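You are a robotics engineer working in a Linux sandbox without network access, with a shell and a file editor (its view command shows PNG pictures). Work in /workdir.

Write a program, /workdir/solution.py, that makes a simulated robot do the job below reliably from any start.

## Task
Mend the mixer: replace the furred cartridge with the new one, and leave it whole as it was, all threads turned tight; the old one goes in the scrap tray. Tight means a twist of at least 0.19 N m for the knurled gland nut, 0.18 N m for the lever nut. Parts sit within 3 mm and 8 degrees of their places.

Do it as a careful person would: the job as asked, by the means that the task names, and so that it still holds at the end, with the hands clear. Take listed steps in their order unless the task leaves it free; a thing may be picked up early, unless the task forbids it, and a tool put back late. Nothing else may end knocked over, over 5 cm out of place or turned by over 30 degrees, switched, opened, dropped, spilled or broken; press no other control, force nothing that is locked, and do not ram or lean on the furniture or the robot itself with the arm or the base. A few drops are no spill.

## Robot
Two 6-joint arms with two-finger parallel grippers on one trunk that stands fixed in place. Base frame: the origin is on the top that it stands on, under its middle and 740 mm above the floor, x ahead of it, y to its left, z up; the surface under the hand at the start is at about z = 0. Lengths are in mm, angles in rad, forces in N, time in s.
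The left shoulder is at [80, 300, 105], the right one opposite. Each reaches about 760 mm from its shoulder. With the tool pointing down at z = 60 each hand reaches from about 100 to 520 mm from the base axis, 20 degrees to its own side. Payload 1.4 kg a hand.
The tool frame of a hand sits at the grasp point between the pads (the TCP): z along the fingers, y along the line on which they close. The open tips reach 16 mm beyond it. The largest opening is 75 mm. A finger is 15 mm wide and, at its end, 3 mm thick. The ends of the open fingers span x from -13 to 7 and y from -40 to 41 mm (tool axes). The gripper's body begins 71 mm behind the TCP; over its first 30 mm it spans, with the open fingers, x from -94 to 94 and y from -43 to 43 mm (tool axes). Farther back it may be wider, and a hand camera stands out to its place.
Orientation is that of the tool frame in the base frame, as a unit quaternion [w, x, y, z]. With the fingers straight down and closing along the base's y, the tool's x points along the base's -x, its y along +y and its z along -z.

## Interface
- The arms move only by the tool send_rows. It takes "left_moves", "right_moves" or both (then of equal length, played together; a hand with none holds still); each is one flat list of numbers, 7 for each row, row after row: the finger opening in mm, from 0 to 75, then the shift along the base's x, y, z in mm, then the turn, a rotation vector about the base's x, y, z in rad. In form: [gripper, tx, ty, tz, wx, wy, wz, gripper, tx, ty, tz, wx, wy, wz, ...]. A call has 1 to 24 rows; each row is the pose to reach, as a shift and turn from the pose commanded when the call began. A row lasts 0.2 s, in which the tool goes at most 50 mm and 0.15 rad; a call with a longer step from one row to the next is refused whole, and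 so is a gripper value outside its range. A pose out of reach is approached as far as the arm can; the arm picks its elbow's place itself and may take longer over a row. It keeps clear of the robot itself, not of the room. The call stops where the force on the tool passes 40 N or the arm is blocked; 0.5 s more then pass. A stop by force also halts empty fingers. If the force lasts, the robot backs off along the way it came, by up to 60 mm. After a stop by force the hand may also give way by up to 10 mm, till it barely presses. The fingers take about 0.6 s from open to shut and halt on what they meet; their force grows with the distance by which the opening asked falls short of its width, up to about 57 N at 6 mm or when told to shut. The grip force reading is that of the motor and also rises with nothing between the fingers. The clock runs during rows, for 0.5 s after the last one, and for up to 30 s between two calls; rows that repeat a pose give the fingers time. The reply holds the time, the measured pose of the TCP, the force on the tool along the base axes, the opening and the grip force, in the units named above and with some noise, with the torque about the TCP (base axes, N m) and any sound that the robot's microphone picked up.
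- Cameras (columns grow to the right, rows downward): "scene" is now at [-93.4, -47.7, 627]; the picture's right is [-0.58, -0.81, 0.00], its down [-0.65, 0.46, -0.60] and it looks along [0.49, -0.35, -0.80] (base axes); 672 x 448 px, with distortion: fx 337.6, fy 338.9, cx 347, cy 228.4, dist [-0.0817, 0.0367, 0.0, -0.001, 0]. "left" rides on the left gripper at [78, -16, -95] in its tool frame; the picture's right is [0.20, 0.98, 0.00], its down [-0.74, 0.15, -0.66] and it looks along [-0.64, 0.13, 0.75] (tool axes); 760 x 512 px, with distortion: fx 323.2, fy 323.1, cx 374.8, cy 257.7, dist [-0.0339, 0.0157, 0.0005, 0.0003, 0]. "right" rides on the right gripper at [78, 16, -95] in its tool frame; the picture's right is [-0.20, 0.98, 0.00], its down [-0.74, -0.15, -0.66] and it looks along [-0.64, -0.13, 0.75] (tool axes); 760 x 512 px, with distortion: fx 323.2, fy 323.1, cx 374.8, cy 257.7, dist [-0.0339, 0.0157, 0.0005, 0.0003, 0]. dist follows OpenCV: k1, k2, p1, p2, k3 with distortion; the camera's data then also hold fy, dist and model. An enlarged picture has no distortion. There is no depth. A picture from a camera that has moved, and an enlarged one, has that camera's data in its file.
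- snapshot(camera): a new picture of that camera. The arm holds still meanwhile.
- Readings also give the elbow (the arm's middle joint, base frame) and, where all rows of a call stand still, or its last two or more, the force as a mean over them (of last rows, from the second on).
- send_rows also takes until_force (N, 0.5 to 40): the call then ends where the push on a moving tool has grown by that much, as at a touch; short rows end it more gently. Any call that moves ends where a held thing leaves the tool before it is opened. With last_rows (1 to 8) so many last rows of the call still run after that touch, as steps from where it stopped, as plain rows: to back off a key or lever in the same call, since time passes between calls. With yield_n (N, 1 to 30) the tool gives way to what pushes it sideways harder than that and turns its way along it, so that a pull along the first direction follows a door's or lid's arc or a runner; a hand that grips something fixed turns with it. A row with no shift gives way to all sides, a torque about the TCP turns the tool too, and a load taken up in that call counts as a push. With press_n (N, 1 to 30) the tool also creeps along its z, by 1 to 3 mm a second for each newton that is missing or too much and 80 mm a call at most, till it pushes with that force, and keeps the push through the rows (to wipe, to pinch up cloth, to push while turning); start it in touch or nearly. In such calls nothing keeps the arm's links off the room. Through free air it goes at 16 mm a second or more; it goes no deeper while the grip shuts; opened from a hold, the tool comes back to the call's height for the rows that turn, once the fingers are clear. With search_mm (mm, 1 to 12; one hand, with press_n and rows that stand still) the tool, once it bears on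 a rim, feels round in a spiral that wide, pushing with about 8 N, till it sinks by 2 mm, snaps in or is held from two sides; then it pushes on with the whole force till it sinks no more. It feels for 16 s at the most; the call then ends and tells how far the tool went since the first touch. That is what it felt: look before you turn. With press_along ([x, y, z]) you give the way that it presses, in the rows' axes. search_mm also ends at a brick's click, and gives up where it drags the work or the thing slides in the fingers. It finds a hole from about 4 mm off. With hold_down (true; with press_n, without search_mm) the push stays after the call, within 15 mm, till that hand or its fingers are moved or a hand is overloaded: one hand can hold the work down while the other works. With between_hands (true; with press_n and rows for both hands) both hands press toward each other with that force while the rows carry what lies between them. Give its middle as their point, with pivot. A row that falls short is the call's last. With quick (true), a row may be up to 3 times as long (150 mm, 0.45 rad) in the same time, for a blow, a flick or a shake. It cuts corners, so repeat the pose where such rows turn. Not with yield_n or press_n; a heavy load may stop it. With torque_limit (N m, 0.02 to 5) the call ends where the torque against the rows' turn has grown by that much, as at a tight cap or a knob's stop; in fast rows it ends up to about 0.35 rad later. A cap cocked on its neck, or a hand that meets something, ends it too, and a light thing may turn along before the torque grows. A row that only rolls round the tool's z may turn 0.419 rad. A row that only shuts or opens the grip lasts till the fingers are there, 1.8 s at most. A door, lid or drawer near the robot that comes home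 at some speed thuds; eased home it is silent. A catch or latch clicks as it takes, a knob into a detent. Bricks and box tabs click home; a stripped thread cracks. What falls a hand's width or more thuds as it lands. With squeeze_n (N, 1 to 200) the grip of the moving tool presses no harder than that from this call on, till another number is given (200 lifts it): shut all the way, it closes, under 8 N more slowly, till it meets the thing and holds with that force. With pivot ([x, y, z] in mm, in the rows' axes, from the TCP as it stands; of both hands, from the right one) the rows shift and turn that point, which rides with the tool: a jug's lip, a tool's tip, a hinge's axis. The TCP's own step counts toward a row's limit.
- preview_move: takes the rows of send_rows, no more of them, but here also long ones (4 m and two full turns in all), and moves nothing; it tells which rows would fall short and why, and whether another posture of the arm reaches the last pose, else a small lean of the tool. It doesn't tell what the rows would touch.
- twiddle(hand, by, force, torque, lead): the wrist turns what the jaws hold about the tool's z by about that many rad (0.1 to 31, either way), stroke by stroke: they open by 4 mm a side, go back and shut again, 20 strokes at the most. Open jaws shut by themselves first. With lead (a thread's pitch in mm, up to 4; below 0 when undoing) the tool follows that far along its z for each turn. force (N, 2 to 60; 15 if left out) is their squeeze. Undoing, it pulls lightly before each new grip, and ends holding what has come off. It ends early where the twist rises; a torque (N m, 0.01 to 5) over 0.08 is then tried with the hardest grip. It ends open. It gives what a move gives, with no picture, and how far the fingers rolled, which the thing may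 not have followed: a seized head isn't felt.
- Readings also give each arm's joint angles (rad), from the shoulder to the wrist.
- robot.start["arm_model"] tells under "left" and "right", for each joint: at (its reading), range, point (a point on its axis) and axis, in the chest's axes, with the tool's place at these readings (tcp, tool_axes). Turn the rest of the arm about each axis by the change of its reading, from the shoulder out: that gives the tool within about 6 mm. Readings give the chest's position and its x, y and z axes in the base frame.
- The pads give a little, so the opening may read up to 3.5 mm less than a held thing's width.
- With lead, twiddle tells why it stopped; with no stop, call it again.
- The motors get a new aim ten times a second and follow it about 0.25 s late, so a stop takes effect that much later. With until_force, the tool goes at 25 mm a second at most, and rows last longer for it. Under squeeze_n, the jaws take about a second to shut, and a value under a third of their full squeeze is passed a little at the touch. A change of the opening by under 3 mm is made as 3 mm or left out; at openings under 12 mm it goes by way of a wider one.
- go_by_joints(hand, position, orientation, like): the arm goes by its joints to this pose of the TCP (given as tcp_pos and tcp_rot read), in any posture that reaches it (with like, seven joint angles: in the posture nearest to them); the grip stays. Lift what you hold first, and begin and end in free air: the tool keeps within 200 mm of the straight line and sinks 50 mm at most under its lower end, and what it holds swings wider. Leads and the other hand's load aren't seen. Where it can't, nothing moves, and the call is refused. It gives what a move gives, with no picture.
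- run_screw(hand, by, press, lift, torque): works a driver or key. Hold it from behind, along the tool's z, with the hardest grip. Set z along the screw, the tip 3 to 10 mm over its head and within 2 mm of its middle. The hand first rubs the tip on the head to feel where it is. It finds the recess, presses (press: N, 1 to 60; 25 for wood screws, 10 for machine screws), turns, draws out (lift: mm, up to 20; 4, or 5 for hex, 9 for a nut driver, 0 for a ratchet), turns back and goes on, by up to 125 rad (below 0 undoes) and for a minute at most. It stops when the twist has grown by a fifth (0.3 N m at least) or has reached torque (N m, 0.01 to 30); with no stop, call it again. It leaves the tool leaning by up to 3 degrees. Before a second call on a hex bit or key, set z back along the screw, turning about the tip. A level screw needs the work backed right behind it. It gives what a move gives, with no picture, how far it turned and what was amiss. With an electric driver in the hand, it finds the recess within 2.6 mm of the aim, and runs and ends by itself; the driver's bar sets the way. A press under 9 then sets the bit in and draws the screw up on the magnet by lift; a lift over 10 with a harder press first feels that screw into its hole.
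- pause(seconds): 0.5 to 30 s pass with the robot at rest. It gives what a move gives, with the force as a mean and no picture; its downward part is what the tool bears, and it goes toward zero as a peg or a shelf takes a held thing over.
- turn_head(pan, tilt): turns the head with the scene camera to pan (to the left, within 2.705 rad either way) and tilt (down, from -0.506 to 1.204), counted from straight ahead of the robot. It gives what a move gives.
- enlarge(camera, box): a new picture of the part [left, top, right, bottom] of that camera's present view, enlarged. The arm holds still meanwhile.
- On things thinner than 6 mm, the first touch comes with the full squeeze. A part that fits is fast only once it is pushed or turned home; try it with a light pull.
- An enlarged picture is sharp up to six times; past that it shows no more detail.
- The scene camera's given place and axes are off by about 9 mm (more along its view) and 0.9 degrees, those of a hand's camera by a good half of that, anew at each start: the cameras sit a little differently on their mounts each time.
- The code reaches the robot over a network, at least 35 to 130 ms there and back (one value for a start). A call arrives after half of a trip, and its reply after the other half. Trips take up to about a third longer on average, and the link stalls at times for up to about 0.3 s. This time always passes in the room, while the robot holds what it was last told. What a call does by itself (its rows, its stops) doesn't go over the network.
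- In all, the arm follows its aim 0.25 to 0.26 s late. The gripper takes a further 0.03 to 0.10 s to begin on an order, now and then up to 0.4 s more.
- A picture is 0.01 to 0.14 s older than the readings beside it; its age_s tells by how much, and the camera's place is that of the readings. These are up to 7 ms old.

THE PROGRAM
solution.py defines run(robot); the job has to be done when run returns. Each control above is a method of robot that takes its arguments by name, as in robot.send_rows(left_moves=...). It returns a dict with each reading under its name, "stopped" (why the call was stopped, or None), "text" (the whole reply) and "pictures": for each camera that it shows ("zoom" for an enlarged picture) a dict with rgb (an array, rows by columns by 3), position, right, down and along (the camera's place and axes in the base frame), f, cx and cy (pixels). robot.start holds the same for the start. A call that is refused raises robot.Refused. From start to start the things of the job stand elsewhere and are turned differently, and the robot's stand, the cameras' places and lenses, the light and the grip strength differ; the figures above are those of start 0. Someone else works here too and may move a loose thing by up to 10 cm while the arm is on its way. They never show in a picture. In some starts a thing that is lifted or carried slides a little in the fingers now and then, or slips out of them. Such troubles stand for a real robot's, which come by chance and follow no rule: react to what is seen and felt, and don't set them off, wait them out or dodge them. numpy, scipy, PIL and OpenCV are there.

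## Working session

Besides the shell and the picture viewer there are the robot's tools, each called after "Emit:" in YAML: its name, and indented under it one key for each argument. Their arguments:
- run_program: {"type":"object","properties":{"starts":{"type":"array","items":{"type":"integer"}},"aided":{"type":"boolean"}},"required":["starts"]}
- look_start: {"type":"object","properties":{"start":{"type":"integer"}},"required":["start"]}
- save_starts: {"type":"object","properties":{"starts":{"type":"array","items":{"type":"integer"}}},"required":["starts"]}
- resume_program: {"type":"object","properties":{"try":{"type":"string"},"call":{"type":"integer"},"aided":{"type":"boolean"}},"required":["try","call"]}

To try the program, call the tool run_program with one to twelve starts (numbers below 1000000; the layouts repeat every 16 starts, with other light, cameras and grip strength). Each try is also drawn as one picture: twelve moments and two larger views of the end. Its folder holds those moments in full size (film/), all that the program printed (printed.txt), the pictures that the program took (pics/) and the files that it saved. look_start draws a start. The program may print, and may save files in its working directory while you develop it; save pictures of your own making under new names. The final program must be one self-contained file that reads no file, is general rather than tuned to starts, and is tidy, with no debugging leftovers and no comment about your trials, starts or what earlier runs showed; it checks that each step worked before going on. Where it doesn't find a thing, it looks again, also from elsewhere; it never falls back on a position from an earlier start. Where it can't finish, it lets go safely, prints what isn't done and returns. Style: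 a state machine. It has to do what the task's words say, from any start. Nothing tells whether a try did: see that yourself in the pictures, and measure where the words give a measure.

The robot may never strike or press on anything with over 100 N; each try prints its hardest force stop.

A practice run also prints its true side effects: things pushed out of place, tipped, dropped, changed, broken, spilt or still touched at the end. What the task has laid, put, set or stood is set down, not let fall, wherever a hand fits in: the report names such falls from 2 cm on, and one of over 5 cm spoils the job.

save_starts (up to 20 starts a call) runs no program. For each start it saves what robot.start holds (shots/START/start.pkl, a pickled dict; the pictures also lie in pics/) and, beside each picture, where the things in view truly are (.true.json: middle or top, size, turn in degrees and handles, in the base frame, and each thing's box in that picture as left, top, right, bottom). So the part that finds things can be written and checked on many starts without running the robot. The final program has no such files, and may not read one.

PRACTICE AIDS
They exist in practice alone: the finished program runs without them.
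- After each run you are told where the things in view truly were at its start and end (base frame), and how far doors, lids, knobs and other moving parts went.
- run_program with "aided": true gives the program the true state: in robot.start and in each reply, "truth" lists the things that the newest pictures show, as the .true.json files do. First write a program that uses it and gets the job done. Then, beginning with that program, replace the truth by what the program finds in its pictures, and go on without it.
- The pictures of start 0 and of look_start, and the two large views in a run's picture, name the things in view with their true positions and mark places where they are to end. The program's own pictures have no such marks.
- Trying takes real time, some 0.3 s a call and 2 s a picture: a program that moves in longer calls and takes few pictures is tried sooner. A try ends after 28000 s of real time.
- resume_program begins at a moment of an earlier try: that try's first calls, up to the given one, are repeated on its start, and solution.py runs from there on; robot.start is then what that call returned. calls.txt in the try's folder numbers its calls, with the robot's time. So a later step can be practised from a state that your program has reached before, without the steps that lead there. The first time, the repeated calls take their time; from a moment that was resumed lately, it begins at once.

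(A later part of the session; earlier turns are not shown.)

```bash
cd /workdir && sed -n 292,320p src/c_things.py; sed -n 1,20p src/d_arm.py; cat src/e_room.py src/f_sight.py
```

```text
def mixer_body():
    solids = [Box((-60, 60), (-95, 95), (0, 10)), Box((-11, 11), (-78, 78), (10, 32)), Drum(25, 10, 38), Drum(21, 38, 56, bore=18.3)]
    marks = [(is_wood, block((-52, -34, 34, 52), (-86, -66, -44, 44, 66, 86), (10,))),
             (is_mat, np.vstack([block((-70, 70), (-85, -55, 55, 85), (5,)), block((-45, 0, 45), (-105, 105), (5,))]))]
    return Thing('mixer', solids, marks, np.pi)


def scrap_tray():
    rim = np.vstack([block((-52, 52), (-52, -20, 20, 52), (18,)), block((-20, 20), (-52, 52), (18,))])
    round_it = np.vstack([block((-75, 75), (-45, 0, 45), (14,)), block((-45, 0, 45), (-75, 75), (14,))])
    return Thing('scrap tray', [Box((-60, 60), (-60, 60), (0, 25))], [(is_red, rim), (is_mat, round_it)], np.pi / 2)


def bottle():
    return Thing('bottle', [Drum(33, 0, 104)], [(is_orange, drum(16, 12, 80, 6))])


def leaflet():
    sheet, along, levels = Easel(139, 210, 265), np.linspace(-0.95, 0.95, 9), (0.1, 0.3, 0.5, 0.7, 0.9)
    inside = np.vstack([sheet.face(along, (0.05, 0.3, 0.87)), sheet.face((-0.95, 0.95), levels)])
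    marks = [(is_white, inside), (is_mat, sheet.face(along, (-0.05, 1.06))), (other_than(is_white), sheet.face((-1.07, 1.07), levels))]
    return Thing('leaflet', [sheet, Box((0, 193), (-210, 210), (0, 4))], marks, 2 * np.pi)


# ---------------------------------------------------------------- the arms

class Trouble(Exception):
    """A step did not work."""


class Link:
    """The robot, with its refusals turned into Trouble."""

    def __init__(self, robot):
        self.robot, self.start = robot, robot.start

    def call(self, name, **arguments):
        try:
            return getattr(self.robot, name)(**arguments)
        except self.robot.Refused as refusal:
            raise Trouble(f'{name} was refused: {refusal}')



# ---------------------------------------------------------------- keeping clear

class Balls:
    def __init__(self, rows):
        self.rows, self.corners = rows, rows[:, :3]

    def distance(self, p):
        return (np.linalg.norm(p[..., None, :] - self.corners, axis=-1) - self.rows[:, 3]).min(-1)


def fixture(name, *solids, at=(0, 0, 0)):
    thing = Thing(name, solids)
    thing.pose = Pose(at)
    return thing


class Room:
    """What stands on the table, and ways for an arm between it."""

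    def __init__(self):
        self.table = fixture('table', Box((-2000, 2000), (-2000, 2000), (-100, -8)))
        self.post = fixture('post', Drum(50, 0, 700))
        self.things = [self.table, self.post]
        self.things += [fixture('foot', Drum(60, 0, 130), Box((-50, 50), (-115, 115), (0, 45)), at=arm_base(hand)) for hand in SIDE]

    def standing(self, but=()):
        return [thing for thing in self.things if thing.pose and thing not in but]

    def gaps(self, arm, qs, opening, load=None, but=()):
        """The room between each thing and each ball of the arm and its load, at each of these joint angles."""
        rows = np.array([arm.balls(q, opening) for q in qs])
        if load:
            part, grip = load
            skin = np.vstack([solid.skin for solid in part.solids])
            rows = np.concatenate([rows, [np.c_[(arm.pose(q) @ grip)(skin), np.full(len(skin), 2)] for q in qs]], axis=1)
        rows = np.delete(rows, SHOULDER_BALLS, axis=1)
        return np.array([thing.distance(rows[..., :3]) - rows[..., 3] for thing in self.standing(but)])

    def clearance(self, arm, tools, opening, but=(), room=0.05, load=None):
        """The least gap at these poses of the tool; far below 0 if one is out of reach or lays the hand on the table."""
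        qs = [arm.solve(tool) for tool in tools]
        if min(joint_room(q) for q in qs) < room or min(tool(HAND_BODY)[:, 2].min() for tool in tools) < 6:
            return -1000.0
        return self.gaps(arm, qs, opening, load, [self.table, *but]).min()

    @staticmethod
    def lifts(arm, q):
        """Poses above this one, leaning back as far as the arm needs to get there."""
        tool = arm.pose(q)
        across = turn_z(arm.azimuth(tool.p))[:, 1]
        for rise in (30, 70, 120, 180):
            leaning = (arm.solve(tool.swung(-lean * across, tool(PINCH)).raised(rise)) for lean in np.arange(0, 0.7, 0.1))
            yield from [lifted for lifted in leaning if joint_room(lifted) > 0.03][:1]

    def route(self, arm, goal, opening, load=None, margin=18.0):
        """Joint angles that lead to these in straight stretches, as clear of things as the two ends are, up to the margin."""
        ends = self.gaps(arm, [arm.q, goal], opening, load).min(1, keepdims=True)
        nodes = [*self.lifts(arm, arm.q), *self.lifts(arm, goal)]
        for share in np.linspace(-0.25, 1.25, 7):
            yaw = -SIDE[arm.hand] * (arm.q + share * (goal - arm.q))[0]
            for out, height, pitch in ((235, 190, -0.25), (330, 200, -0.3), (250, 260, -0.5)):
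                nodes.append(arm.solve(hand_at(arm_base(arm.hand) + turn_z(yaw) @ vec(out, 0, height), yaw, pitch)))
        nodes, chance = [q for q in nodes if joint_room(q) > 0.03], np.random.default_rng(0)
        for slack, more in (0.08, 0), (0.17, 60), (0.33, 60), (0.67, 60):
            least = np.minimum(ends, margin) - slack * margin
            nodes += [nodes[i] + chance.normal(0, (0.2, 0.12, 0.12, 0.12, 0.12, 0.4)) for i in chance.integers(len(nodes), size=more)]
            free = [q for q in nodes if joint_room(q) > 0.03 and (self.gaps(arm, [q], opening, load) >= least).all()]
            way = shortest_way([arm.q, goal, *free], lambda q: np.r_[forward(arm.hand, q).p, 80 * q],
                               lambda qs: (self.gaps(arm, qs, opening, load) >= least).all())
            if way:
                return way
        raise Trouble('there is no free way for the arm')


def shortest_way(nodes, place, is_free):
    """The nodes after the first on the shortest free way to the second; None if there is no way."""
    places = np.array([place(node) for node in nodes])
    lengths = np.linalg.norm(places[:, None] - places, axis=2)
    reached, queue = set(), [(0.0, 0.0, [0])]
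    while queue:
        _, cost, way = heapq.heappop(queue)
        *before, last = way
        if last in reached:
            continue
        if before and not is_free(np.linspace(nodes[before[-1]], nodes[last], int(lengths[before[-1], last] / 14) + 3)):
            continue
        if last == 1:
            return [nodes[i] for i in way[1:]]
        reached.add(last)
        for i in set(range(len(nodes))) - reached:
            total = cost + lengths[last, i] + 20
            heapq.heappush(queue, (total + lengths[i, 1], total, way + [i]))
    return None


# ---------------------------------------------------------------- looking about

CELL = 6.0           # spacing of the map of the table


def doubt(shift, lean, yaw, axes=np.eye(3)):
    """The covariance of a pose, from the doubt of its shifts along these axes, its lean and its yaw."""
    turned = np.kron(np.eye(2), axes)
    return turned @ np.diag(np.r_[shift, np.broadcast_to(lean, 2), yaw] ** 2) @ turned.T


def square_of_shifts(reach, step):
    ticks = np.arange(-reach, reach + step / 2, step)
    return block(ticks, ticks, (0,))


def distinct(poses, is_like):
    """These poses without the ones that are like an earlier one."""
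    kept = []
    for pose in poses:
        kept += [pose] * (not any(is_like(pose, other) for other in kept))
    return kept


def same_place(a, b):
    return apart(a.p, b.p) < 20


def same_turn(a, b):
    return abs(wrap(a.yaw - b.yaw)) < 0.45 and leans(a) == leans(b)


def leans(pose):
    return pose.R[2, 2] < np.cos(0.12)


def spacing(mask):
    """How far each of the table's cells is from the nearest one outside the mask."""
    return CELL * cv2.distanceTransform(mask.astype(np.uint8), cv2.DIST_L2, 5)


def cover_balls(view, rows, margin):
    for row in rows:
        if (row[:3] - view.pose.p) @ view.pose.R[:, 2] > row[3]:
            view.cover(row[None, :3], row[3] + margin)


def board_in_scene(view, mixer):
    """The pose of the mixer's board, with its hot end on the left; None if the view doesn't show it."""
    score, pose = mixer.scan([view], vec(300, 0), 520, 5.0)
    if score < 0.55:
        return None
    ends = view.colours(view.pixels(pose(block((-3, 3), (-74, -70, -66, 66, 70, 74), (24,))))).reshape(2, 2, 3, 3).mean((0, 2))
    warmth = ends[:, 0] - ends[:, 2]
    return pose if warmth[1] > warmth[0] else pose @ Pose(R=turn_z(np.pi))


def sharpen(view, pose, shape, reach):
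    """The pose of a large thing on the table, fitted to an outline that lies within so many mm."""
    def placed(x):
        return pose.moved(vec(x[0], x[1], 0, 0, 0, x[2]))

    return placed(Fit(view, lambda x, p: view.pixels(placed(x)(p)), [shape], np.diag([reach, reach, 0.1]) ** 2,
                      np.geomspace(reach, 3, 6), view.pixels_per_mm(pose.p)).x)


def ribs_lie_crosswise(view, pose):
    """Whether the shading of the side that faces the camera shows a cartridge to be a quarter turn from this pose."""
    eye, across = pose.inverse()(view.pose.p), np.linspace(-1, 1, 25)
    quarter = round(np.arctan2(eye[1], eye[0]) / (np.pi / 2))
    angles = quarter * np.pi / 2 + 0.24 * across
    strip = np.stack(np.broadcast_arrays(18.2 * np.cos(angles), 18.2 * np.sin(angles), np.arange(7.0, 21)[:, None]), -1)
    pixels = view.pixels(pose(strip))
    colours = view.colours(pixels)
    if (view.shows(pixels) & is_bluish(colours)).mean() < 0.9:
        return False
    shade = gaussian_filter1d(np.log(colours + 20).mean(0), 1, axis=0, mode='nearest')
    relief = shade - np.vander(across, 3) @ np.polyfit(across, shade, 2)
    print('ribs %.3f' % np.sqrt(np.mean(relief ** 2)), quarter)
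    return (np.sqrt(np.mean(relief ** 2)) > 0.02) != quarter % 2


def standing(view, thing, pose, others, reach=8.0, swing=0.25):
    """Fits a thing that stands about at this pose; swing is the doubt of its yaw."""
    yaws = np.arange(-swing, swing + 0.01, 0.06) if thing.period > np.pi else [0]
    starts = thing.sweep(view, [pose @ Pose(R=turn_z(yaw)) for yaw in yaws], square_of_shifts(reach, 1.2), others)[:3]
    if thing.period == np.pi:
        pose = thing.sight(view, starts[0], doubt((2, 2, 2), 0.01, 0.001), (2, 1, 0.6), others).pose
        yaws = np.arange(-min(swing, 0.8), min(swing, 0.8), 0.05)
        starts = thing.sweep(view, [pose @ Pose(R=turn_z(yaw)) for yaw in yaws], np.zeros((1, 3)), others, 0.35)[:1]
    spread = doubt((2, 2, 2), 0.01, 0.05 if thing.period else 0.001)
    seen = [thing.sight(view, start, spread, (2, 1.2, 0.7, 0.5), others) for start in starts + [pose]]
    return max(seen[:-1] if thing.period == np.pi else seen, key=lambda sighting: sighting.edges)


def lying(view, part, pose, others, reach):
    """Fits a part that has toppled or leans. It is seen from postures of the hand in which distances are less certain."""
    turns = block((0,), (-0.1, 0, 0.1), (-0.24, -0.12, 0, 0.12, 0.24)) if part.period else square_of_shifts(0.09, 0.09)
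    shifts = np.vstack([square_of_shifts(reach, 1.5) + depth * unit(pose.p - view.pose.p) for depth in (-9, 0, 9)])
    starts = part.sweep(view, [pose.swung(pose.R @ v, pose(UP * part.hold)) for v in turns], shifts, others)[:3]
    spread = doubt((3, 3, 3), (0.01 if part.period else 0.06, 0.06), 0.1 if part.period else 0.001, pose.R)
    return max((part.sight(view, start, spread, (2, 1.2, 0.7, 0.5), others) for start in starts), key=lambda seen: seen.edges)


def resting(view, part, pose, others, reach, swing):
    return lying(view, part, pose, others, reach) if part.righted or leans(pose) else standing(view, part, pose, others, reach, swing)


def on_rim(part, tilt):
    """The pose of a part that is tilted by this rotation vector and touches the table at its lowest point."""
    tilted = Pose(R=turn(tilt))
    return tilted.raised(-tilted(part.corners)[:, 2].min())


def candidates(view, part, places):
    """Poses of a part round these places; those at which its edges fit the view best come first."""
    yaws = np.arange(0, 2 * np.pi, 4.5 / apart(part.corners, 0).max()) if part.period > np.pi else [(part.pose or Pose()).yaw]
    rests = [part.rest] + [on_rim(part, tilt) for tilt in np.vstack([circle(0.2, 0, 7), circle(0.4, 0, 13)]) if not part.period]
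    poses = [Pose(place, turn_z(yaw)) @ rest for place in places for yaw in yaws for rest in rests]
    return part.sweep(view, poses, square_of_shifts(22, 2), blur=1.5)


def upright(pose):
    return Pose(pose.p, turn_z(pose.yaw))
```

```bash
cd /workdir && cat src/g_bench.py
```

```text
# ---------------------------------------------------------------- what is known, and what follows from it

TOP = 123.0          # height of the cartridge's stud when it is seated
SAFE = 95.0          # height at which the hand passes over loose parts
STEEP = 0.7          # pitch of the hand, either way, between which it rights a toppled part
PITCHES = (-0.2, -0.3, -0.1, -0.4, -0.5, -0.6, -0.75, -0.9)
ROLLS = np.arange(-1.8, 1.81, 0.2)


def best_option(options, clearance, enough=22.0):
    """The merit and the choice of the best pair of a cost and a choice; merit is clearance less cost."""
    best = (-1000.0, None)
    for cost, choice in sorted(options, key=lambda option: option[0]):
        if enough - cost <= best[0]:
            break
        gap = clearance(choice)
        if gap > 2 and min(gap, enough) - cost > best[0]:
            best = (min(gap, enough) - cost, choice)
    return best


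def carriage(part, grip):
    """The tool's pose over the place at which it sets a part down. Rather than lay the hand flat, the part leans on its rim."""
    tool = grip.inverse()
    return on_rim(part, -max(pitch_of(tool) - STEEP, 0) * tool.R[:, 1]) @ tool


class Bench:
    """Where things are, and the choice of poses for the working arm.

    `stack` lists the parts on the mixer from the bottom up, and `wanted` those that it is to end with.
    `grip` is the pose of the held part in the tool's frame. `free` tells for each of the table's `cells`
    how far it lies inside the bare mat.
    """

    def __init__(self, robot):
        self.link = Link(robot)
        self.arms = [Arm(self.link, hand) for hand in SIDE]
        self.mixer, self.tray, self.leaflet, self.bottle = mixer_body(), scrap_tray(), leaflet(), bottle()
        self.parts = mixer_parts()
        *self.stack, self.new = self.parts
        self.old, self.wanted = self.stack[0], [self.new, *self.stack[1:]]
        self.postures = [posture for part in self.parts for posture in part.postures]
        self.room = Room()
        self.room.things += [self.mixer, self.tray, self.leaflet, self.bottle, *self.postures]
        self.arm = self.held = self.grip = self.cells = self.free = None

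    def held_pose(self):
        return self.arm.pose() @ self.grip

    def load(self):
        return self.held and (self.held, self.grip)

    def span(self):
        return self.arm.width if self.held else 75

    def near(self, part, point, radius=130):
        """The other parts round a point, and the mixer's body if it is there."""
        return [thing for thing in [self.mixer, *self.postures]
                if thing not in part.whole.postures and thing.pose and apart(thing.pose.p, point) < radius]

    def toppled(self):
        return next((part for part in self.postures if part.pose and (part.righted or leans(part.pose))), None)

    def seat(self, part):
        """Where a part belongs; what goes on the spindle goes where the spindle is."""
        board = self.mixer.pose
        if part is self.new or part.pitch > 1 or self.new not in self.stack:
            return board.raised(part.seat)
        axis = self.new.pose([0, 0, part.seat - self.new.seat])
        return Pose([*axis[:2], part.seat], turn_z(board.yaw + part.period / (2 * np.pi) * wrap(self.new.pose.yaw - board.yaw, np.pi)))

    def floor_under(self, point):
        """The point below this one on the table or on the mixer's board."""
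        on_board = self.mixer.solids[0].distance(self.mixer.pose.inverse()(point) * [1, 1, 0] + 5 * UP) < 0
        return point * [1, 1, 0] + 10 * on_board * UP

    def tray_places(self):
        middle = self.tray.pose.p * [1, 1, 0] + 4 * UP
        return [Pose(middle + self.tray.pose.R @ shift) for shift in [np.zeros(3), *block((-18, 18), (-18, 18), (0,))]]

    def clear_height(self, part):
        """How far a part rises from its seat to be clear of what is left of the mixer."""
        return 10 + (56 if part in (self.old, self.new) else TOP) - part.seat

    def hover_height(self, part):
        return max(part.pose.p[2] + part.height, TOP * (part in self.stack)) + 16

    def facing(self, part, tool=None):
        """The yaw of the hand, within half a turn of the line between the arm's foot and a part."""
        ahead = self.arm.azimuth(part.pose.p)
        return ahead + wrap(heading(tool or self.arm.pose()) - ahead)

    def awkwardness(self, arm):
        base = arm_base(arm.hand)
        cost = abs(apart(self.mixer.pose.p, base) - 330)
        cost += sum(0.5 * max(apart(thing.pose.p, base) - 480, 0) for thing in (self.tray, self.new) if thing.pose)
        return cost + (100 if self.leaflet.pose and self.leaflet.distance(base) < 200 else 0)

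    def is_free(self, tool):
        away = apart(tool.p, arm_base(self.arm.hand)) > 175
        return away and self.room.clearance(self.arm, [tool], self.span(), load=self.load()) > 15

    def vantage(self, point, height, extent, roll=0.0):
        """A free pose from which the hand's camera sees the table so far round this point, or as much as it can."""
        yaw, best = self.arm.azimuth(point) + roll, max(extent - 65 + 0.23 * height, 0)
        tools = (hand_at(point * [1, 1, 0] + turn_z(yaw) @ vec(-back, 0, height), yaw, pitch)
                 for back in best + vec(0, -25, 35, -50, 80, -75, 140, 210) for pitch in (-0.2, -0.3, -0.45))
        return next(filter(self.is_free, tools), None)

    def lookout(self, aside):
        """A free pose high above the table, turned so far from the mixer toward the arm's own side."""
        yaw = self.arm.azimuth(self.mixer.pose.p) + SIDE[self.arm.hand] * aside
        tools = (hand_at(arm_base(self.arm.hand) + turn_z(yaw) @ vec(out, 0, height), yaw, pitch)
                 for out, height, pitch in ((215, 190, -0.22), (215, 190, -0.35), (235, 220, -0.5)))
        return next(filter(self.is_free, tools), None)

    def choose_hand(self, part, places, grip, but, room=0.03):
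        """The merit of the best way to set a part, held so, at one of these places, and the part's pose then.

        On the mixer a round part is turned as it was, if the hand can do that; a toppled part is laid ready to be righted."""
        on_mixer = self.mixer in but
        rises = (0, max(self.clear_height(part), TOP + 16 - part.seat - part.hold)) if on_mixer else (0, 45, SAFE)
        carried = carriage(part, grip)
        facing, options = heading(carried), []
        for index, place in enumerate(places):
            ahead = self.arm.azimuth(place.p)
            exact = on_mixer and not part.pitch
            yaws = [(0, place.yaw + yaw) for yaw in part.twins()] * exact
            yaws += [(6 * exact, yaw) for yaw in ahead + ROLLS - facing] * (not (exact and part.period))
            options += [(cost + 4 * abs(wrap(yaw + facing - ahead)) + 3 * (index > 0), Pose(place.p, turn_z(yaw))) for cost, yaw in yaws]

        def clearance(pose):
            tools = [(pose @ carried).raised(rise) for rise in rises]
            if part.righted and pitch_of(carried) < 0:
                tools += [pose @ hand_at(UP * (part.hold + rise), 0, -STEEP) for rise in rises]
            return self.room.clearance(self.arm, tools, part.opening, [part, *but], room)

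        return best_option(options, clearance)

    def place_for(self, places, but):
        pose = self.choose_hand(self.held, places, self.grip, but)[1]
        if not pose:
            raise Trouble(f'the {self.held.name}, as it is held, cannot be brought to its place')
        return pose

    def choose_grasp(self, part, places=()):
        """The yaw and pitch for taking a part so that it can be lifted clear and, if possible, set at one of these places."""
        on_mixer = part in self.stack
        but = [self.mixer, *self.stack] if on_mixer else [part]
        rise = max(self.clear_height(part) * on_mixer, self.hover_height(part) - part.pose.p[2] - part.hold, 30)
        pinch = part.pose(UP * part.hold)
        ahead = self.arm.azimuth(pinch)
        rolls = wrap(part.pose.yaw - ahead + vec(0, np.pi)) if part.period > np.pi else ROLLS
        lean = self.turning_pitch(part) if part.pitch and on_mixer else PITCHES[0]
        options = [(4 * abs(roll) + 25 * abs(pitch - lean) + 60 * abs(turn_z(ahead + roll)[:, 1] @ part.pose.R[:, 2]), (ahead + roll, pitch))
                   for roll in rolls for pitch in PITCHES]

        def clearance(grasp):
            tool = hand_at(pinch, *grasp)
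            here = self.room.clearance(self.arm, [tool, tool.raised(rise)], part.opening, but)
            if here < 0 or not places:
                return here
            there = [self.tray] if part is self.old else [self.mixer, *self.stack]
            return min(here, self.choose_hand(part, places, tool.inverse() @ part.pose, there, 0.07)[0] + 3)

        grasp = best_option(options, clearance)[1]
        if not (grasp or places):
            raise Trouble(f'the hand cannot get at the {part.name}')
        return grasp or self.choose_grasp(part)

    def righting_grasp(self, part):
        """The yaw and pitch for taking a toppled part from its top end, with the hand leaning far back; None if that can't be done."""
        if leans(part.pose) and not part.period:
            return None
        ahead = self.arm.azimuth(part.pose.p)
        rolls = [wrap(part.pose.yaw - ahead)] if part.period else ROLLS
        options = [(4 * abs(roll) + 50 * less, (ahead + roll, less - STEEP)) for roll in rolls for less in (0, 0.1)]

        def clearance(grasp):
            tool = hand_at(part.pose(UP * part.hold), *grasp)
            return self.room.clearance(self.arm, [tool, tool.raised(part.height + 16)], part.opening, [part])

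        return best_option(options, clearance)[1]

    def arc(self, nut, pitch, yaw):
        """The range of yaws round this one in which the hand can turn a nut."""
        pinch, ends = self.mixer.pose(UP * (nut.seat + nut.hold)), [yaw, yaw]

        def is_free(yaw):
            tools = [hand_at(pinch + UP * dz, yaw, pitch) for dz in (-1, 5)]
            return self.room.clearance(self.arm, tools, nut.opening, [self.mixer, *self.stack], 0.08) > 15

        for i, step in enumerate((-0.1, 0.1)):
            while abs(ends[i] - self.arm.azimuth(pinch)) < 2.5 and is_free(ends[i] + step):
                ends[i] += step
        return ends

    def turning_pitch(self, nut):
        """The pitch of the hand that gives long strokes at a nut."""
        ahead = self.arm.azimuth(self.mixer.pose.p)
        return max((-0.2, -0.3, -0.4), key=lambda pitch: np.ptp(self.arc(nut, pitch, ahead)) + 3 * pitch)

    def parking_place(self, part):
        """A free place on the mat, near the mixer and well apart from everything else."""
        cells, free = self.cells[::2, ::2].reshape(-1, 3), self.free[::2, ::2].ravel()
        middle = part.corners.mean(0) * [1, 1, 0] * (part.period > np.pi)
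        radius, out = apart(part.corners, middle).max(), apart(cells, arm_base(self.arm.hand))
        gap = np.min([thing.distance(cells + 8 * UP) - 25 * (thing in (self.new, self.bottle, self.room.post))
                      for thing in self.room.standing([self.room.table])], axis=0) - radius
        cost = apart(cells, self.mixer.pose.p) + 4 * np.maximum(55 - gap, 0)
        cost += 2 * np.maximum(np.abs(out - 320) - 55, 0) + 4 * np.maximum(130 - cells[:, 0], 0)
        usable = np.flatnonzero((free > radius + 14) & (gap > 22) & (out > 190) & (out < 460))
        for index in usable[np.argsort(cost[usable])][:400:2]:
            yaw = self.arm.azimuth(cells[index]) - heading(self.grip.inverse())
            merit, pose = self.choose_hand(part, [Pose(cells[index] - turn_z(yaw) @ middle)], self.grip, [])
            if merit > 12:
                return pose
        raise Trouble(f'there is no place for the {part.name}')
```

```bash
cd /workdir && cat src/h_watch.py src/i_hands.py
```

```text
# ---------------------------------------------------------------- going to look

class Watch(Bench):
    """Takes the hand through free air, and keeps what is known up to date from the cameras.

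    A `lost` part has slipped away, or is not seen where it was.
    """

    def __init__(self, robot):
        super().__init__(robot)
        self.scene, self.lost = Eye(self.link, 'scene'), None

    def withdraw(self, level):
        """Raises the hand straight, as far as it can go, till it and what it holds are at this level."""
        arm = self.arm
        lowest = self.held_pose().p[2] if self.held else arm.pinch()[2]
        for height in np.arange(level - lowest, 8, -8):
            if joint_room(arm.solve(arm.pose().raised(height))) > 0.03:
                arm.rise(height)
                break

    def travel(self, tool, opening=75.0):
        """Takes the hand to a pose; unless it holds a part, it opens so far on the way."""
        arm = self.arm
        if apart(tool.p, arm.pose().p) > 70:
            self.withdraw(SAFE)
        arm.opening = arm.opening if self.held else opening
        arm.follow(self.room.route(arm, arm.reach(tool), max(arm.opening, arm.width), self.load()))
        arm.check_arrival(tool)

    def visit(self, tools):
        """Takes the hand to each of these poses that exists, in turn."""
        for tool in filter(None, tools):
            self.travel(tool)
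            yield tool

    def tour(self, point):
        """Takes the hand to see a point's surroundings from several sides, and then the whole table."""
        yield from self.visit(self.vantage(point, height, 100, roll) for roll, height in ((0, 150), (-0.8, 150), (0.8, 150)))
        yield from self.visit(map(self.lookout, (-1.1, -0.3, 0.6, 1.5)))

    def look_at_scene(self, points=None, pan=None):
        if pan is not None:
            self.link.call('turn_head', pan=pan, tilt=0.95)
        view = self.scene.take(None, points, margin=20)
        for arm in self.arms:
            cover_balls(view, arm.balls(), 8)
        return view

    def look_past_held(self):
        view = self.arm.look()
        if self.held:
            view.cover(self.held_pose()(self.held.corners), 3)
        return view

    def look_for_strangers(self, margin, but=()):
        """A picture with all known things but the board blanked out, and the cells at which it shows no mat."""
        view = self.look_past_held()
        for thing in self.room.standing([self.room.table, *but]):
            for solid in thing.solids[thing is self.mixer:]:
                view.cover(thing.pose(solid.corners), margin)
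        pixels = view.pixels(self.cells + 6 * UP)
        return view, view.shows(pixels) & ~is_mat(view.colours(pixels))

    def is_crowded(self, point):
        """Whether something has come onto the mat near this point; its place no longer counts as free."""
        strange = self.look_for_strangers(10)[1] & (self.free > 15) & (apart(self.cells, point) < 75)
        print('strange', strange.sum())
        if strange.sum() < 4:
            return False
        self.free = np.minimum(self.free, spacing(~strange) - 20)
        return True

    def spot(self, views, thing, least, step, yaws=None):
        """Notes where a thing is, by its colours, if the views show it."""
        score, pose = thing.scan(views, vec(260, -80), 740, step, yaws)
        if score > least:
            thing.pose = pose
        return score > least

    def map_table(self, views):
        """Notes where the views show bare mat."""
        ticks = np.arange(-600, 601, CELL)
        self.cells = (arm_base(self.arm.hand) + block(ticks, ticks, (0,))).reshape(len(ticks), -1, 3)
        mat = np.any([view.shows(view.pixels(self.cells)) & is_mat(view.colours(view.pixels(self.cells))) for view in views], axis=0)
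        if self.leaflet.pose:
            mat &= self.leaflet.pose.inverse()(self.cells)[..., 0] < 60
        mat = cv2.medianBlur(mat.astype(np.uint8), 3) > 0
        self.free = spacing(mat) - spacing(~mat)

    def find(self, part, swing=0.1, reach=9.0):
        """Notes the exact pose of a part on the table; it counts as lost if an enlarged picture doesn't show it about where it was."""
        view = self.arm.look(part.pose(part.corners), margin=40)
        seen = resting(view, part, part.pose, self.near(part, part.pose.p), reach, swing)
        if not part.is_borne_out(view, seen):
            self.lost = part
            raise Trouble(f'the {part.name} is not where it was')
        crosswise = part is self.new and ribs_lie_crosswise(view, seen.pose)
        part.pose = seen.pose @ Pose(R=turn_z(np.pi / 2 * crosswise))

    def is_hidden(self, part, point, tool):
        """Whether a part at this point would be out of the hand camera's view, or behind something, with the tool here."""
        camera, view, middle = tool @ self.arm.mount(), self.arm.eye.first, point + UP * part.height / 2
        gap = min(thing.distance(np.linspace(middle, camera.p, 30)).min() for thing in self.room.standing(part.whole.postures))
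        return gap < 8 or not view.shows(view.pixels(middle, camera), 40)

    def close_looks(self, part, point):
        """Takes the hand to see a part at this point of the table from one side after another."""
        height, extent = max(part.height + 45, SAFE), np.abs(part.corners[:, :2]).max() + 10
        tools = filter(None, (self.vantage(point, height, extent, roll) for roll in (0, -0.8, 0.8, -1.5, 1.5)))
        return self.visit(sorted(tools, key=lambda tool: self.is_hidden(part, point, tool)))

    def locate(self, part):
        next(self.close_looks(part, part.pose.p), None)
        self.find(part, part.swing, 18.0)

    def locate_neighbours(self, part):
        """Finds anew the loose things round a part."""
        for other in self.near(part, part.pose.p, 170):
            if other not in (self.mixer, self.old, *self.stack):
                self.locate(other)
        if apart(self.tray.pose.p, part.pose.p) < 170:
            self.find_tray()

    def examine(self, part, point, stands):
        """The posture and the pose of a part near this point, as judged from these stands of the hand; None if it isn't there."""
        others, guesses, scores, found = self.near(part, point), [], 0, None
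        extent = max(apart(posture.corners, 0).max() for posture in part.postures)
        for _ in stands:
            view = self.arm.look(point + drum(extent + 15, 0, part.height, 8))
            guesses = guesses or [(posture, pose) for posture in part.postures
                                  for pose in distinct(candidates(view, posture, [point]), same_turn)]
            sightings = [resting(view, posture, pose, others, 9.0, posture.swing) for posture, pose in guesses]
            scores = scores + np.array([seen.edges for seen in sightings])
            best, seen = guesses[scores.argmax()][0], sightings[scores.argmax()]
            print('examine', ['%d %.1f %.2f' % (part.postures.index(g[0]), s.pose.yaw, s.edges) for g, s in zip(guesses, sightings) if s.edges > 0.4], seen.pose.p)
            core = seen.pose(best.solids[0].core)
            in_the_clear = view.shows(view.pixels(core)).mean() > 0.7 and all(other.distance(core).min() > -2 for other in others)
            if not (in_the_clear and best.is_borne_out(view, seen)):
                return None
            found = best, seen.pose
        return found

    def clues(self, part, last):
        """Points at which a part may be: under its last one, and then wherever something strange on the table looks like it."""
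        yield self.floor_under(last)
        for tool in self.tour(last):
            view, strange = self.look_for_strangers(6, part.postures)
            strange = self.cells[strange & (self.free > -40)]
            tiles = [self.floor_under(tile) for tile in last + square_of_shifts(600, 40) if (apart(strange, tile) < 45).sum() > 2]
            poses = [pose for posture in part.postures for pose in distinct(candidates(view, posture, tiles), same_place)[:2]]
            glimpses = [self.examine(part, self.floor_under(pose.p), [tool]) for pose in distinct(poses, same_place)]
            yield from (self.floor_under(pose.p) for _, pose in filter(None, glimpses))

    def search(self, part, last):
        """Whether a part can be found on the table; notes its posture and its pose."""
        for point in self.clues(part, last):
            found = self.examine(part, point, itertools.islice(self.close_looks(part, point), 2))
            if found:
                found[0].put_at(found[1])
                return True
        return False

    def find_on_mixer(self, part):
        """Whether a part that has slipped is caught on the mixer; notes its pose."""
        seat, rise = Pose(self.seat(part).p, turn_z(part.pose.yaw)), self.clear_height(part)
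        leans = [seat.swung(lean, seat(UP * part.hold)) for lean in square_of_shifts(0.3, 0.1)]
        shifts, others = block((-1.5, 0, 1.5), (-1.5, 0, 1.5), np.arange(0, rise - 5)), [self.mixer, *self.stack]
        for _ in self.visit(self.vantage(seat.p, TOP + 35, 0, roll) for roll in (0, 0.8)):
            self.see_board()
            view = self.arm.look(seat(np.vstack([part.corners, part.corners + UP * rise])))
            for start in part.sweep(view, leans, shifts, others)[:3]:
                seen = part.sight(view, start, doubt((1.5, 1.5, 1.5), 0.04, 0.05), (1.5, 1, 0.6, 0.4), others)
                print('on mixer', '%.2f' % seen.edges, seen.pose.minus(seat))
                if part.is_borne_out(view, seen):
                    part.pose = upright(seen.pose)
                    return True
        return False

    def see_tray(self):
        """Notes the tray's place if the hand's camera shows it; returns that view."""
        view = self.look_past_held()
        score, pose = self.tray.scan([view], self.tray.pose.p, 240, 3.0, pull=0.002)
        print('tray %.2f' % score, pose.p - self.tray.pose.p)
        if score < 0.35:
            return None
        self.tray.pose = pose
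        return view

    def find_tray(self):
        for _ in self.tour(self.tray.pose.p):
            view = self.see_tray()
            if view:
                return view
        raise Trouble('the scrap tray was not found')

    def tray_is_filled(self):
        view = self.find_tray()
        pixels = view.pixels(self.tray.pose(square_of_shifts(40, 4) + 10 * UP))
        print('filled %.2f' % (view.shows(pixels) & ~is_red(view.colours(pixels))).mean())
        return (view.shows(pixels) & ~is_red(view.colours(pixels))).mean() > 0.12

    def see_board(self, view=None):
        """Corrects the hand's place from what shows of the mixer's board."""
        view = view or self.look_past_held()
        blind = view.blind.copy()
        for thing in [self.mixer, *self.stack]:
            for solid in thing.solids[2 * (thing is self.mixer):]:
                view.cover(thing.pose(solid.corners), 2)
        seen = self.arm.see_board(view, self.mixer.pose)
        view.blind = blind
        return seen

    def has_slipped(self):
        """Whether the held part is gone; over the mixer, the fingers may have shut on the spindle instead."""
        over = self.arm.pinch() - self.mixer.pose.p
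        return self.arm.width < (self.held.width - 6 if apart(over, 0) < 15 and over[2] < TOP + 10 else 3.5)

    def check_hold(self):
        """Sees how the held part lies in the fingers; tells whether that shows."""
        arm, part = self.arm, self.held
        if self.has_slipped():
            raise Trouble(f'the {part.name} slipped out')
        view = arm.look(self.held_pose()(part.corners), margin=30)
        tool, pose = arm.pose(), self.held_pose()
        axes = turn_z(heading(tool))
        leans = [pose.swung(axes[:, 1] * lean, tool(PINCH)) for lean in np.arange(-0.42, 0.43, 0.06)]
        swept = part.sweep(view, leans, block(np.arange(-7, 8), (0,), np.arange(-16, 8)) @ axes.T)[0]
        spread = doubt((1.5, 0.5, 1.5), (0.01, 0.03), 0.04 if part.period else 0.001, axes)
        kept, moved = (part.sight(view, start, spread, (1.5, 1, 0.6, 0.4), self.stack) for start in (pose, swept))
        seen = moved if moved.edges > kept.edges + 0.08 else kept
        if seen.edges > 0.4:
            self.grip = tool.inverse() @ seen.pose
        return seen.edges > 0.4


# ---------------------------------------------------------------- handling the parts

class Hands(Watch):
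    """The motions that touch a part."""

    def approach(self, part, yaw, pitch):
        """Brings the open fingers round a part, looking at it from above and from close by."""
        arm = self.arm
        self.travel(hand_at(np.r_[part.pose.p[:2], self.hover_height(part)], yaw, pitch), part.opening)
        for close in (False, True):
            if part in self.stack:
                self.see_board()
            else:
                self.find(part, reach=6.0 if close else 10.0)
            if part.period > np.pi:
                yaw += wrap(part.pose.yaw - yaw, np.pi)
            tool = hand_at(part.pose(UP * part.hold), yaw, pitch)
            if not close:
                arm.settle(tool.raised(arm.pose().p[2] - tool.p[2]), 2.0, 3)
                arm.slide(tool)
        arm.settle(tool, 0.7)

    def close_on(self, part):
        arm = self.arm
        if abs(arm.grip(0, part.squeeze) - part.width + 1) > 3.5:
            raise Trouble(f'the fingers missed the {part.name}')
        across = arm.pose().R[:, 1]
        self.grip = arm.pose().inverse() @ part.pose.moved(across * (across @ (arm.pinch() - part.pose(UP * part.hold))))

    def take_up(self, part):
        self.held, self.arm.burden, part.pose = part, part.weight, None
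        self.stack = [other for other in self.stack if other is not part]

    def pick_up(self, part, grasp):
        """Lifts a part off the table; the fingers square it up."""
        self.approach(part, *grasp)
        self.close_on(part)
        self.take_up(part)
        axis = self.grip.R[:, 2]
        self.grip = self.grip.swung(axis[1] * np.cross([0, 1, 0], axis), PINCH)
        self.arm.rise(25)
        self.check_hold()

    def give_over(self, pose):
        """Notes that the held part now stands by itself, at this pose."""
        self.held.pose, self.held, self.arm.burden = pose, None, 0.0

    def leave_on_mixer(self, pose):
        part = self.held
        self.give_over(pose)
        self.stack.append(part)
        part.wound, part.tight = 0.0, not part.pitch

    def is_caught(self):
        """Whether the held part is on the mixer still."""
        if not self.held:
            return False
        over = self.held_pose().p - self.seat(self.held).p
        return apart(over, 0) < 10 and over[2] < self.clear_height(self.held) - 9

    def let_go(self, part):
        self.arm.bear(rows=1)
        self.arm.grip(part.opening)

    def back_off(self, part):
        self.arm.rise(self.hover_height(part) - 2 - self.arm.pinch()[2])

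    def pull(self, part, most):
        """Pulls at the top part, harder by steps up to so many N, and takes it up if it comes."""
        arm, start = self.arm, self.arm.pose()
        push = done = 0.0
        while push <= most:
            arm.slide(start.raised(done + 7), 8, push=push + part.weight)
            gained, done = arm.pose().p[2] - start.p[2] - done, arm.pose().p[2] - start.p[2]
            if done > 4.5 + push / 2 and (arm.force[2] > -8 or done > part.gates[-1] + 3):
                self.take_up(part)
                return True
            push += 3.0 * (gained < 2)
        arm.bear()
        return False

    def yaws_to(self, nut, yaw):
        return np.linspace(self.facing(nut), yaw, int(abs(yaw - self.facing(nut)) / 0.1) + 2)[1:]

    def swing(self, nut, yaw, pitch):
        """Swings the open hand round a nut to this yaw."""
        tools = [hand_at(nut.pose(UP * nut.hold), y, pitch) for y in self.yaws_to(nut, yaw)]
        self.arm.follow([self.arm.reach(tool) for tool in tools], swing=0.24)
        return tools[-1]

    def regrip(self, nut, yaw, pitch):
        self.let_go(nut)
        tool = self.swing(nut, yaw, pitch)
        self.see_board()
        self.arm.settle(tool, 1.2, 4)
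        self.close_on(nut)

    def screw(self, nut, yaw, push, lead=1.0):
        """Turns the gripped nut till the hand faces this yaw, following its thread."""
        arm, first = self.arm, self.facing(nut)
        angles = self.yaws_to(nut, yaw) - self.facing(nut, nut.pose @ self.grip.inverse())
        poses = [nut.pose.moved(vec(0, 0, max(lead * nut.pitch * angle / (2 * np.pi), nut.seat - nut.pose.p[2]), 0, 0, angle))
                 for angle in angles]
        arm.follow([arm.reach(pose @ self.grip.inverse()) for pose in poses], swing=0.12, push=push)
        nut.pose, nut.wound = poses[-1], nut.wound + first - self.facing(nut)

    def hold_over(self, place, height):
        """The pose of the tool that holds the part so far above a place."""
        return (place @ carriage(self.held, self.grip)).raised(height)

    def pass_gate(self, seat, gate):
        """Lowers the held part through a narrow place, trying round about if it lands on the rim."""
        arm, part = self.arm, self.held
        shifts = np.vstack([np.zeros((2, 3)), circle(0.9, 0, 4), circle(1.8, 0, 5)])
        for attempt, (shift, twist) in enumerate(zip(shifts, itertools.cycle((0, 0, 0.05, -0.05)))):
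            arm.slide(self.hold_over(seat, gate + 4), 8)
            if attempt or gate == part.gates[0]:
                self.see_board()
                self.check_hold()
            tool = self.hold_over(seat.moved(np.r_[shift, 0, 0, twist * (part.period > 0)]), 0)
            arm.settle(tool.raised(gate + 3), 0.4)
            arm.rise(tool.p[2] + gate - 5 - arm.pose().p[2], 3)
            print('gate', gate, attempt, '%.1f' % (arm.pose().p[2] - tool.p[2]), arm.pose().minus(tool) * [1, 1, 0, 57, 57, 57], arm.force)
            if arm.pose().p[2] < tool.p[2] + gate - 2:
                return
        raise Trouble(f'the {part.name} does not go on')

    def press_home(self, seat):
        """Presses the held part down, harder by steps, till it is at its seat; the lever needs a firm push."""
        arm, tool = self.arm, self.hold_over(seat, 0)
        for push in np.arange(0, 33, 4):
            arm.slide(tool.raised(-2), 5, push=-push)
            print('press', push, '%.1f' % (arm.pose().p[2] - tool.p[2]), arm.pose().minus(tool) * [1, 1, 0, 57, 57, 57], arm.force)
            if arm.pose().p[2] < tool.p[2] + 1.0 and push >= self.held.push:
                break

    def set_down(self, place):
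        """Lowers the held part from above a place till it stands, and lets go."""
        arm, part = self.arm, self.held
        arm.slide(self.hold_over(place, 32), 20)
        self.check_hold()
        tool = self.hold_over(place, 0)
        arm.slide(tool.raised(6), 8)
        for depth in (3, 7, 11):
            arm.slide(tool.raised(-depth), 4)
            if arm.pose().p[2] > tool.p[2] - depth + 2.5:
                break
        standing_at = upright(self.held_pose())
        standing_at.p[2] = np.clip(standing_at.p[2], place.p[2] - 6, place.p[2] + 6)
        self.give_over(standing_at @ part.rest)
        self.let_go(part)
        self.back_off(part)
```

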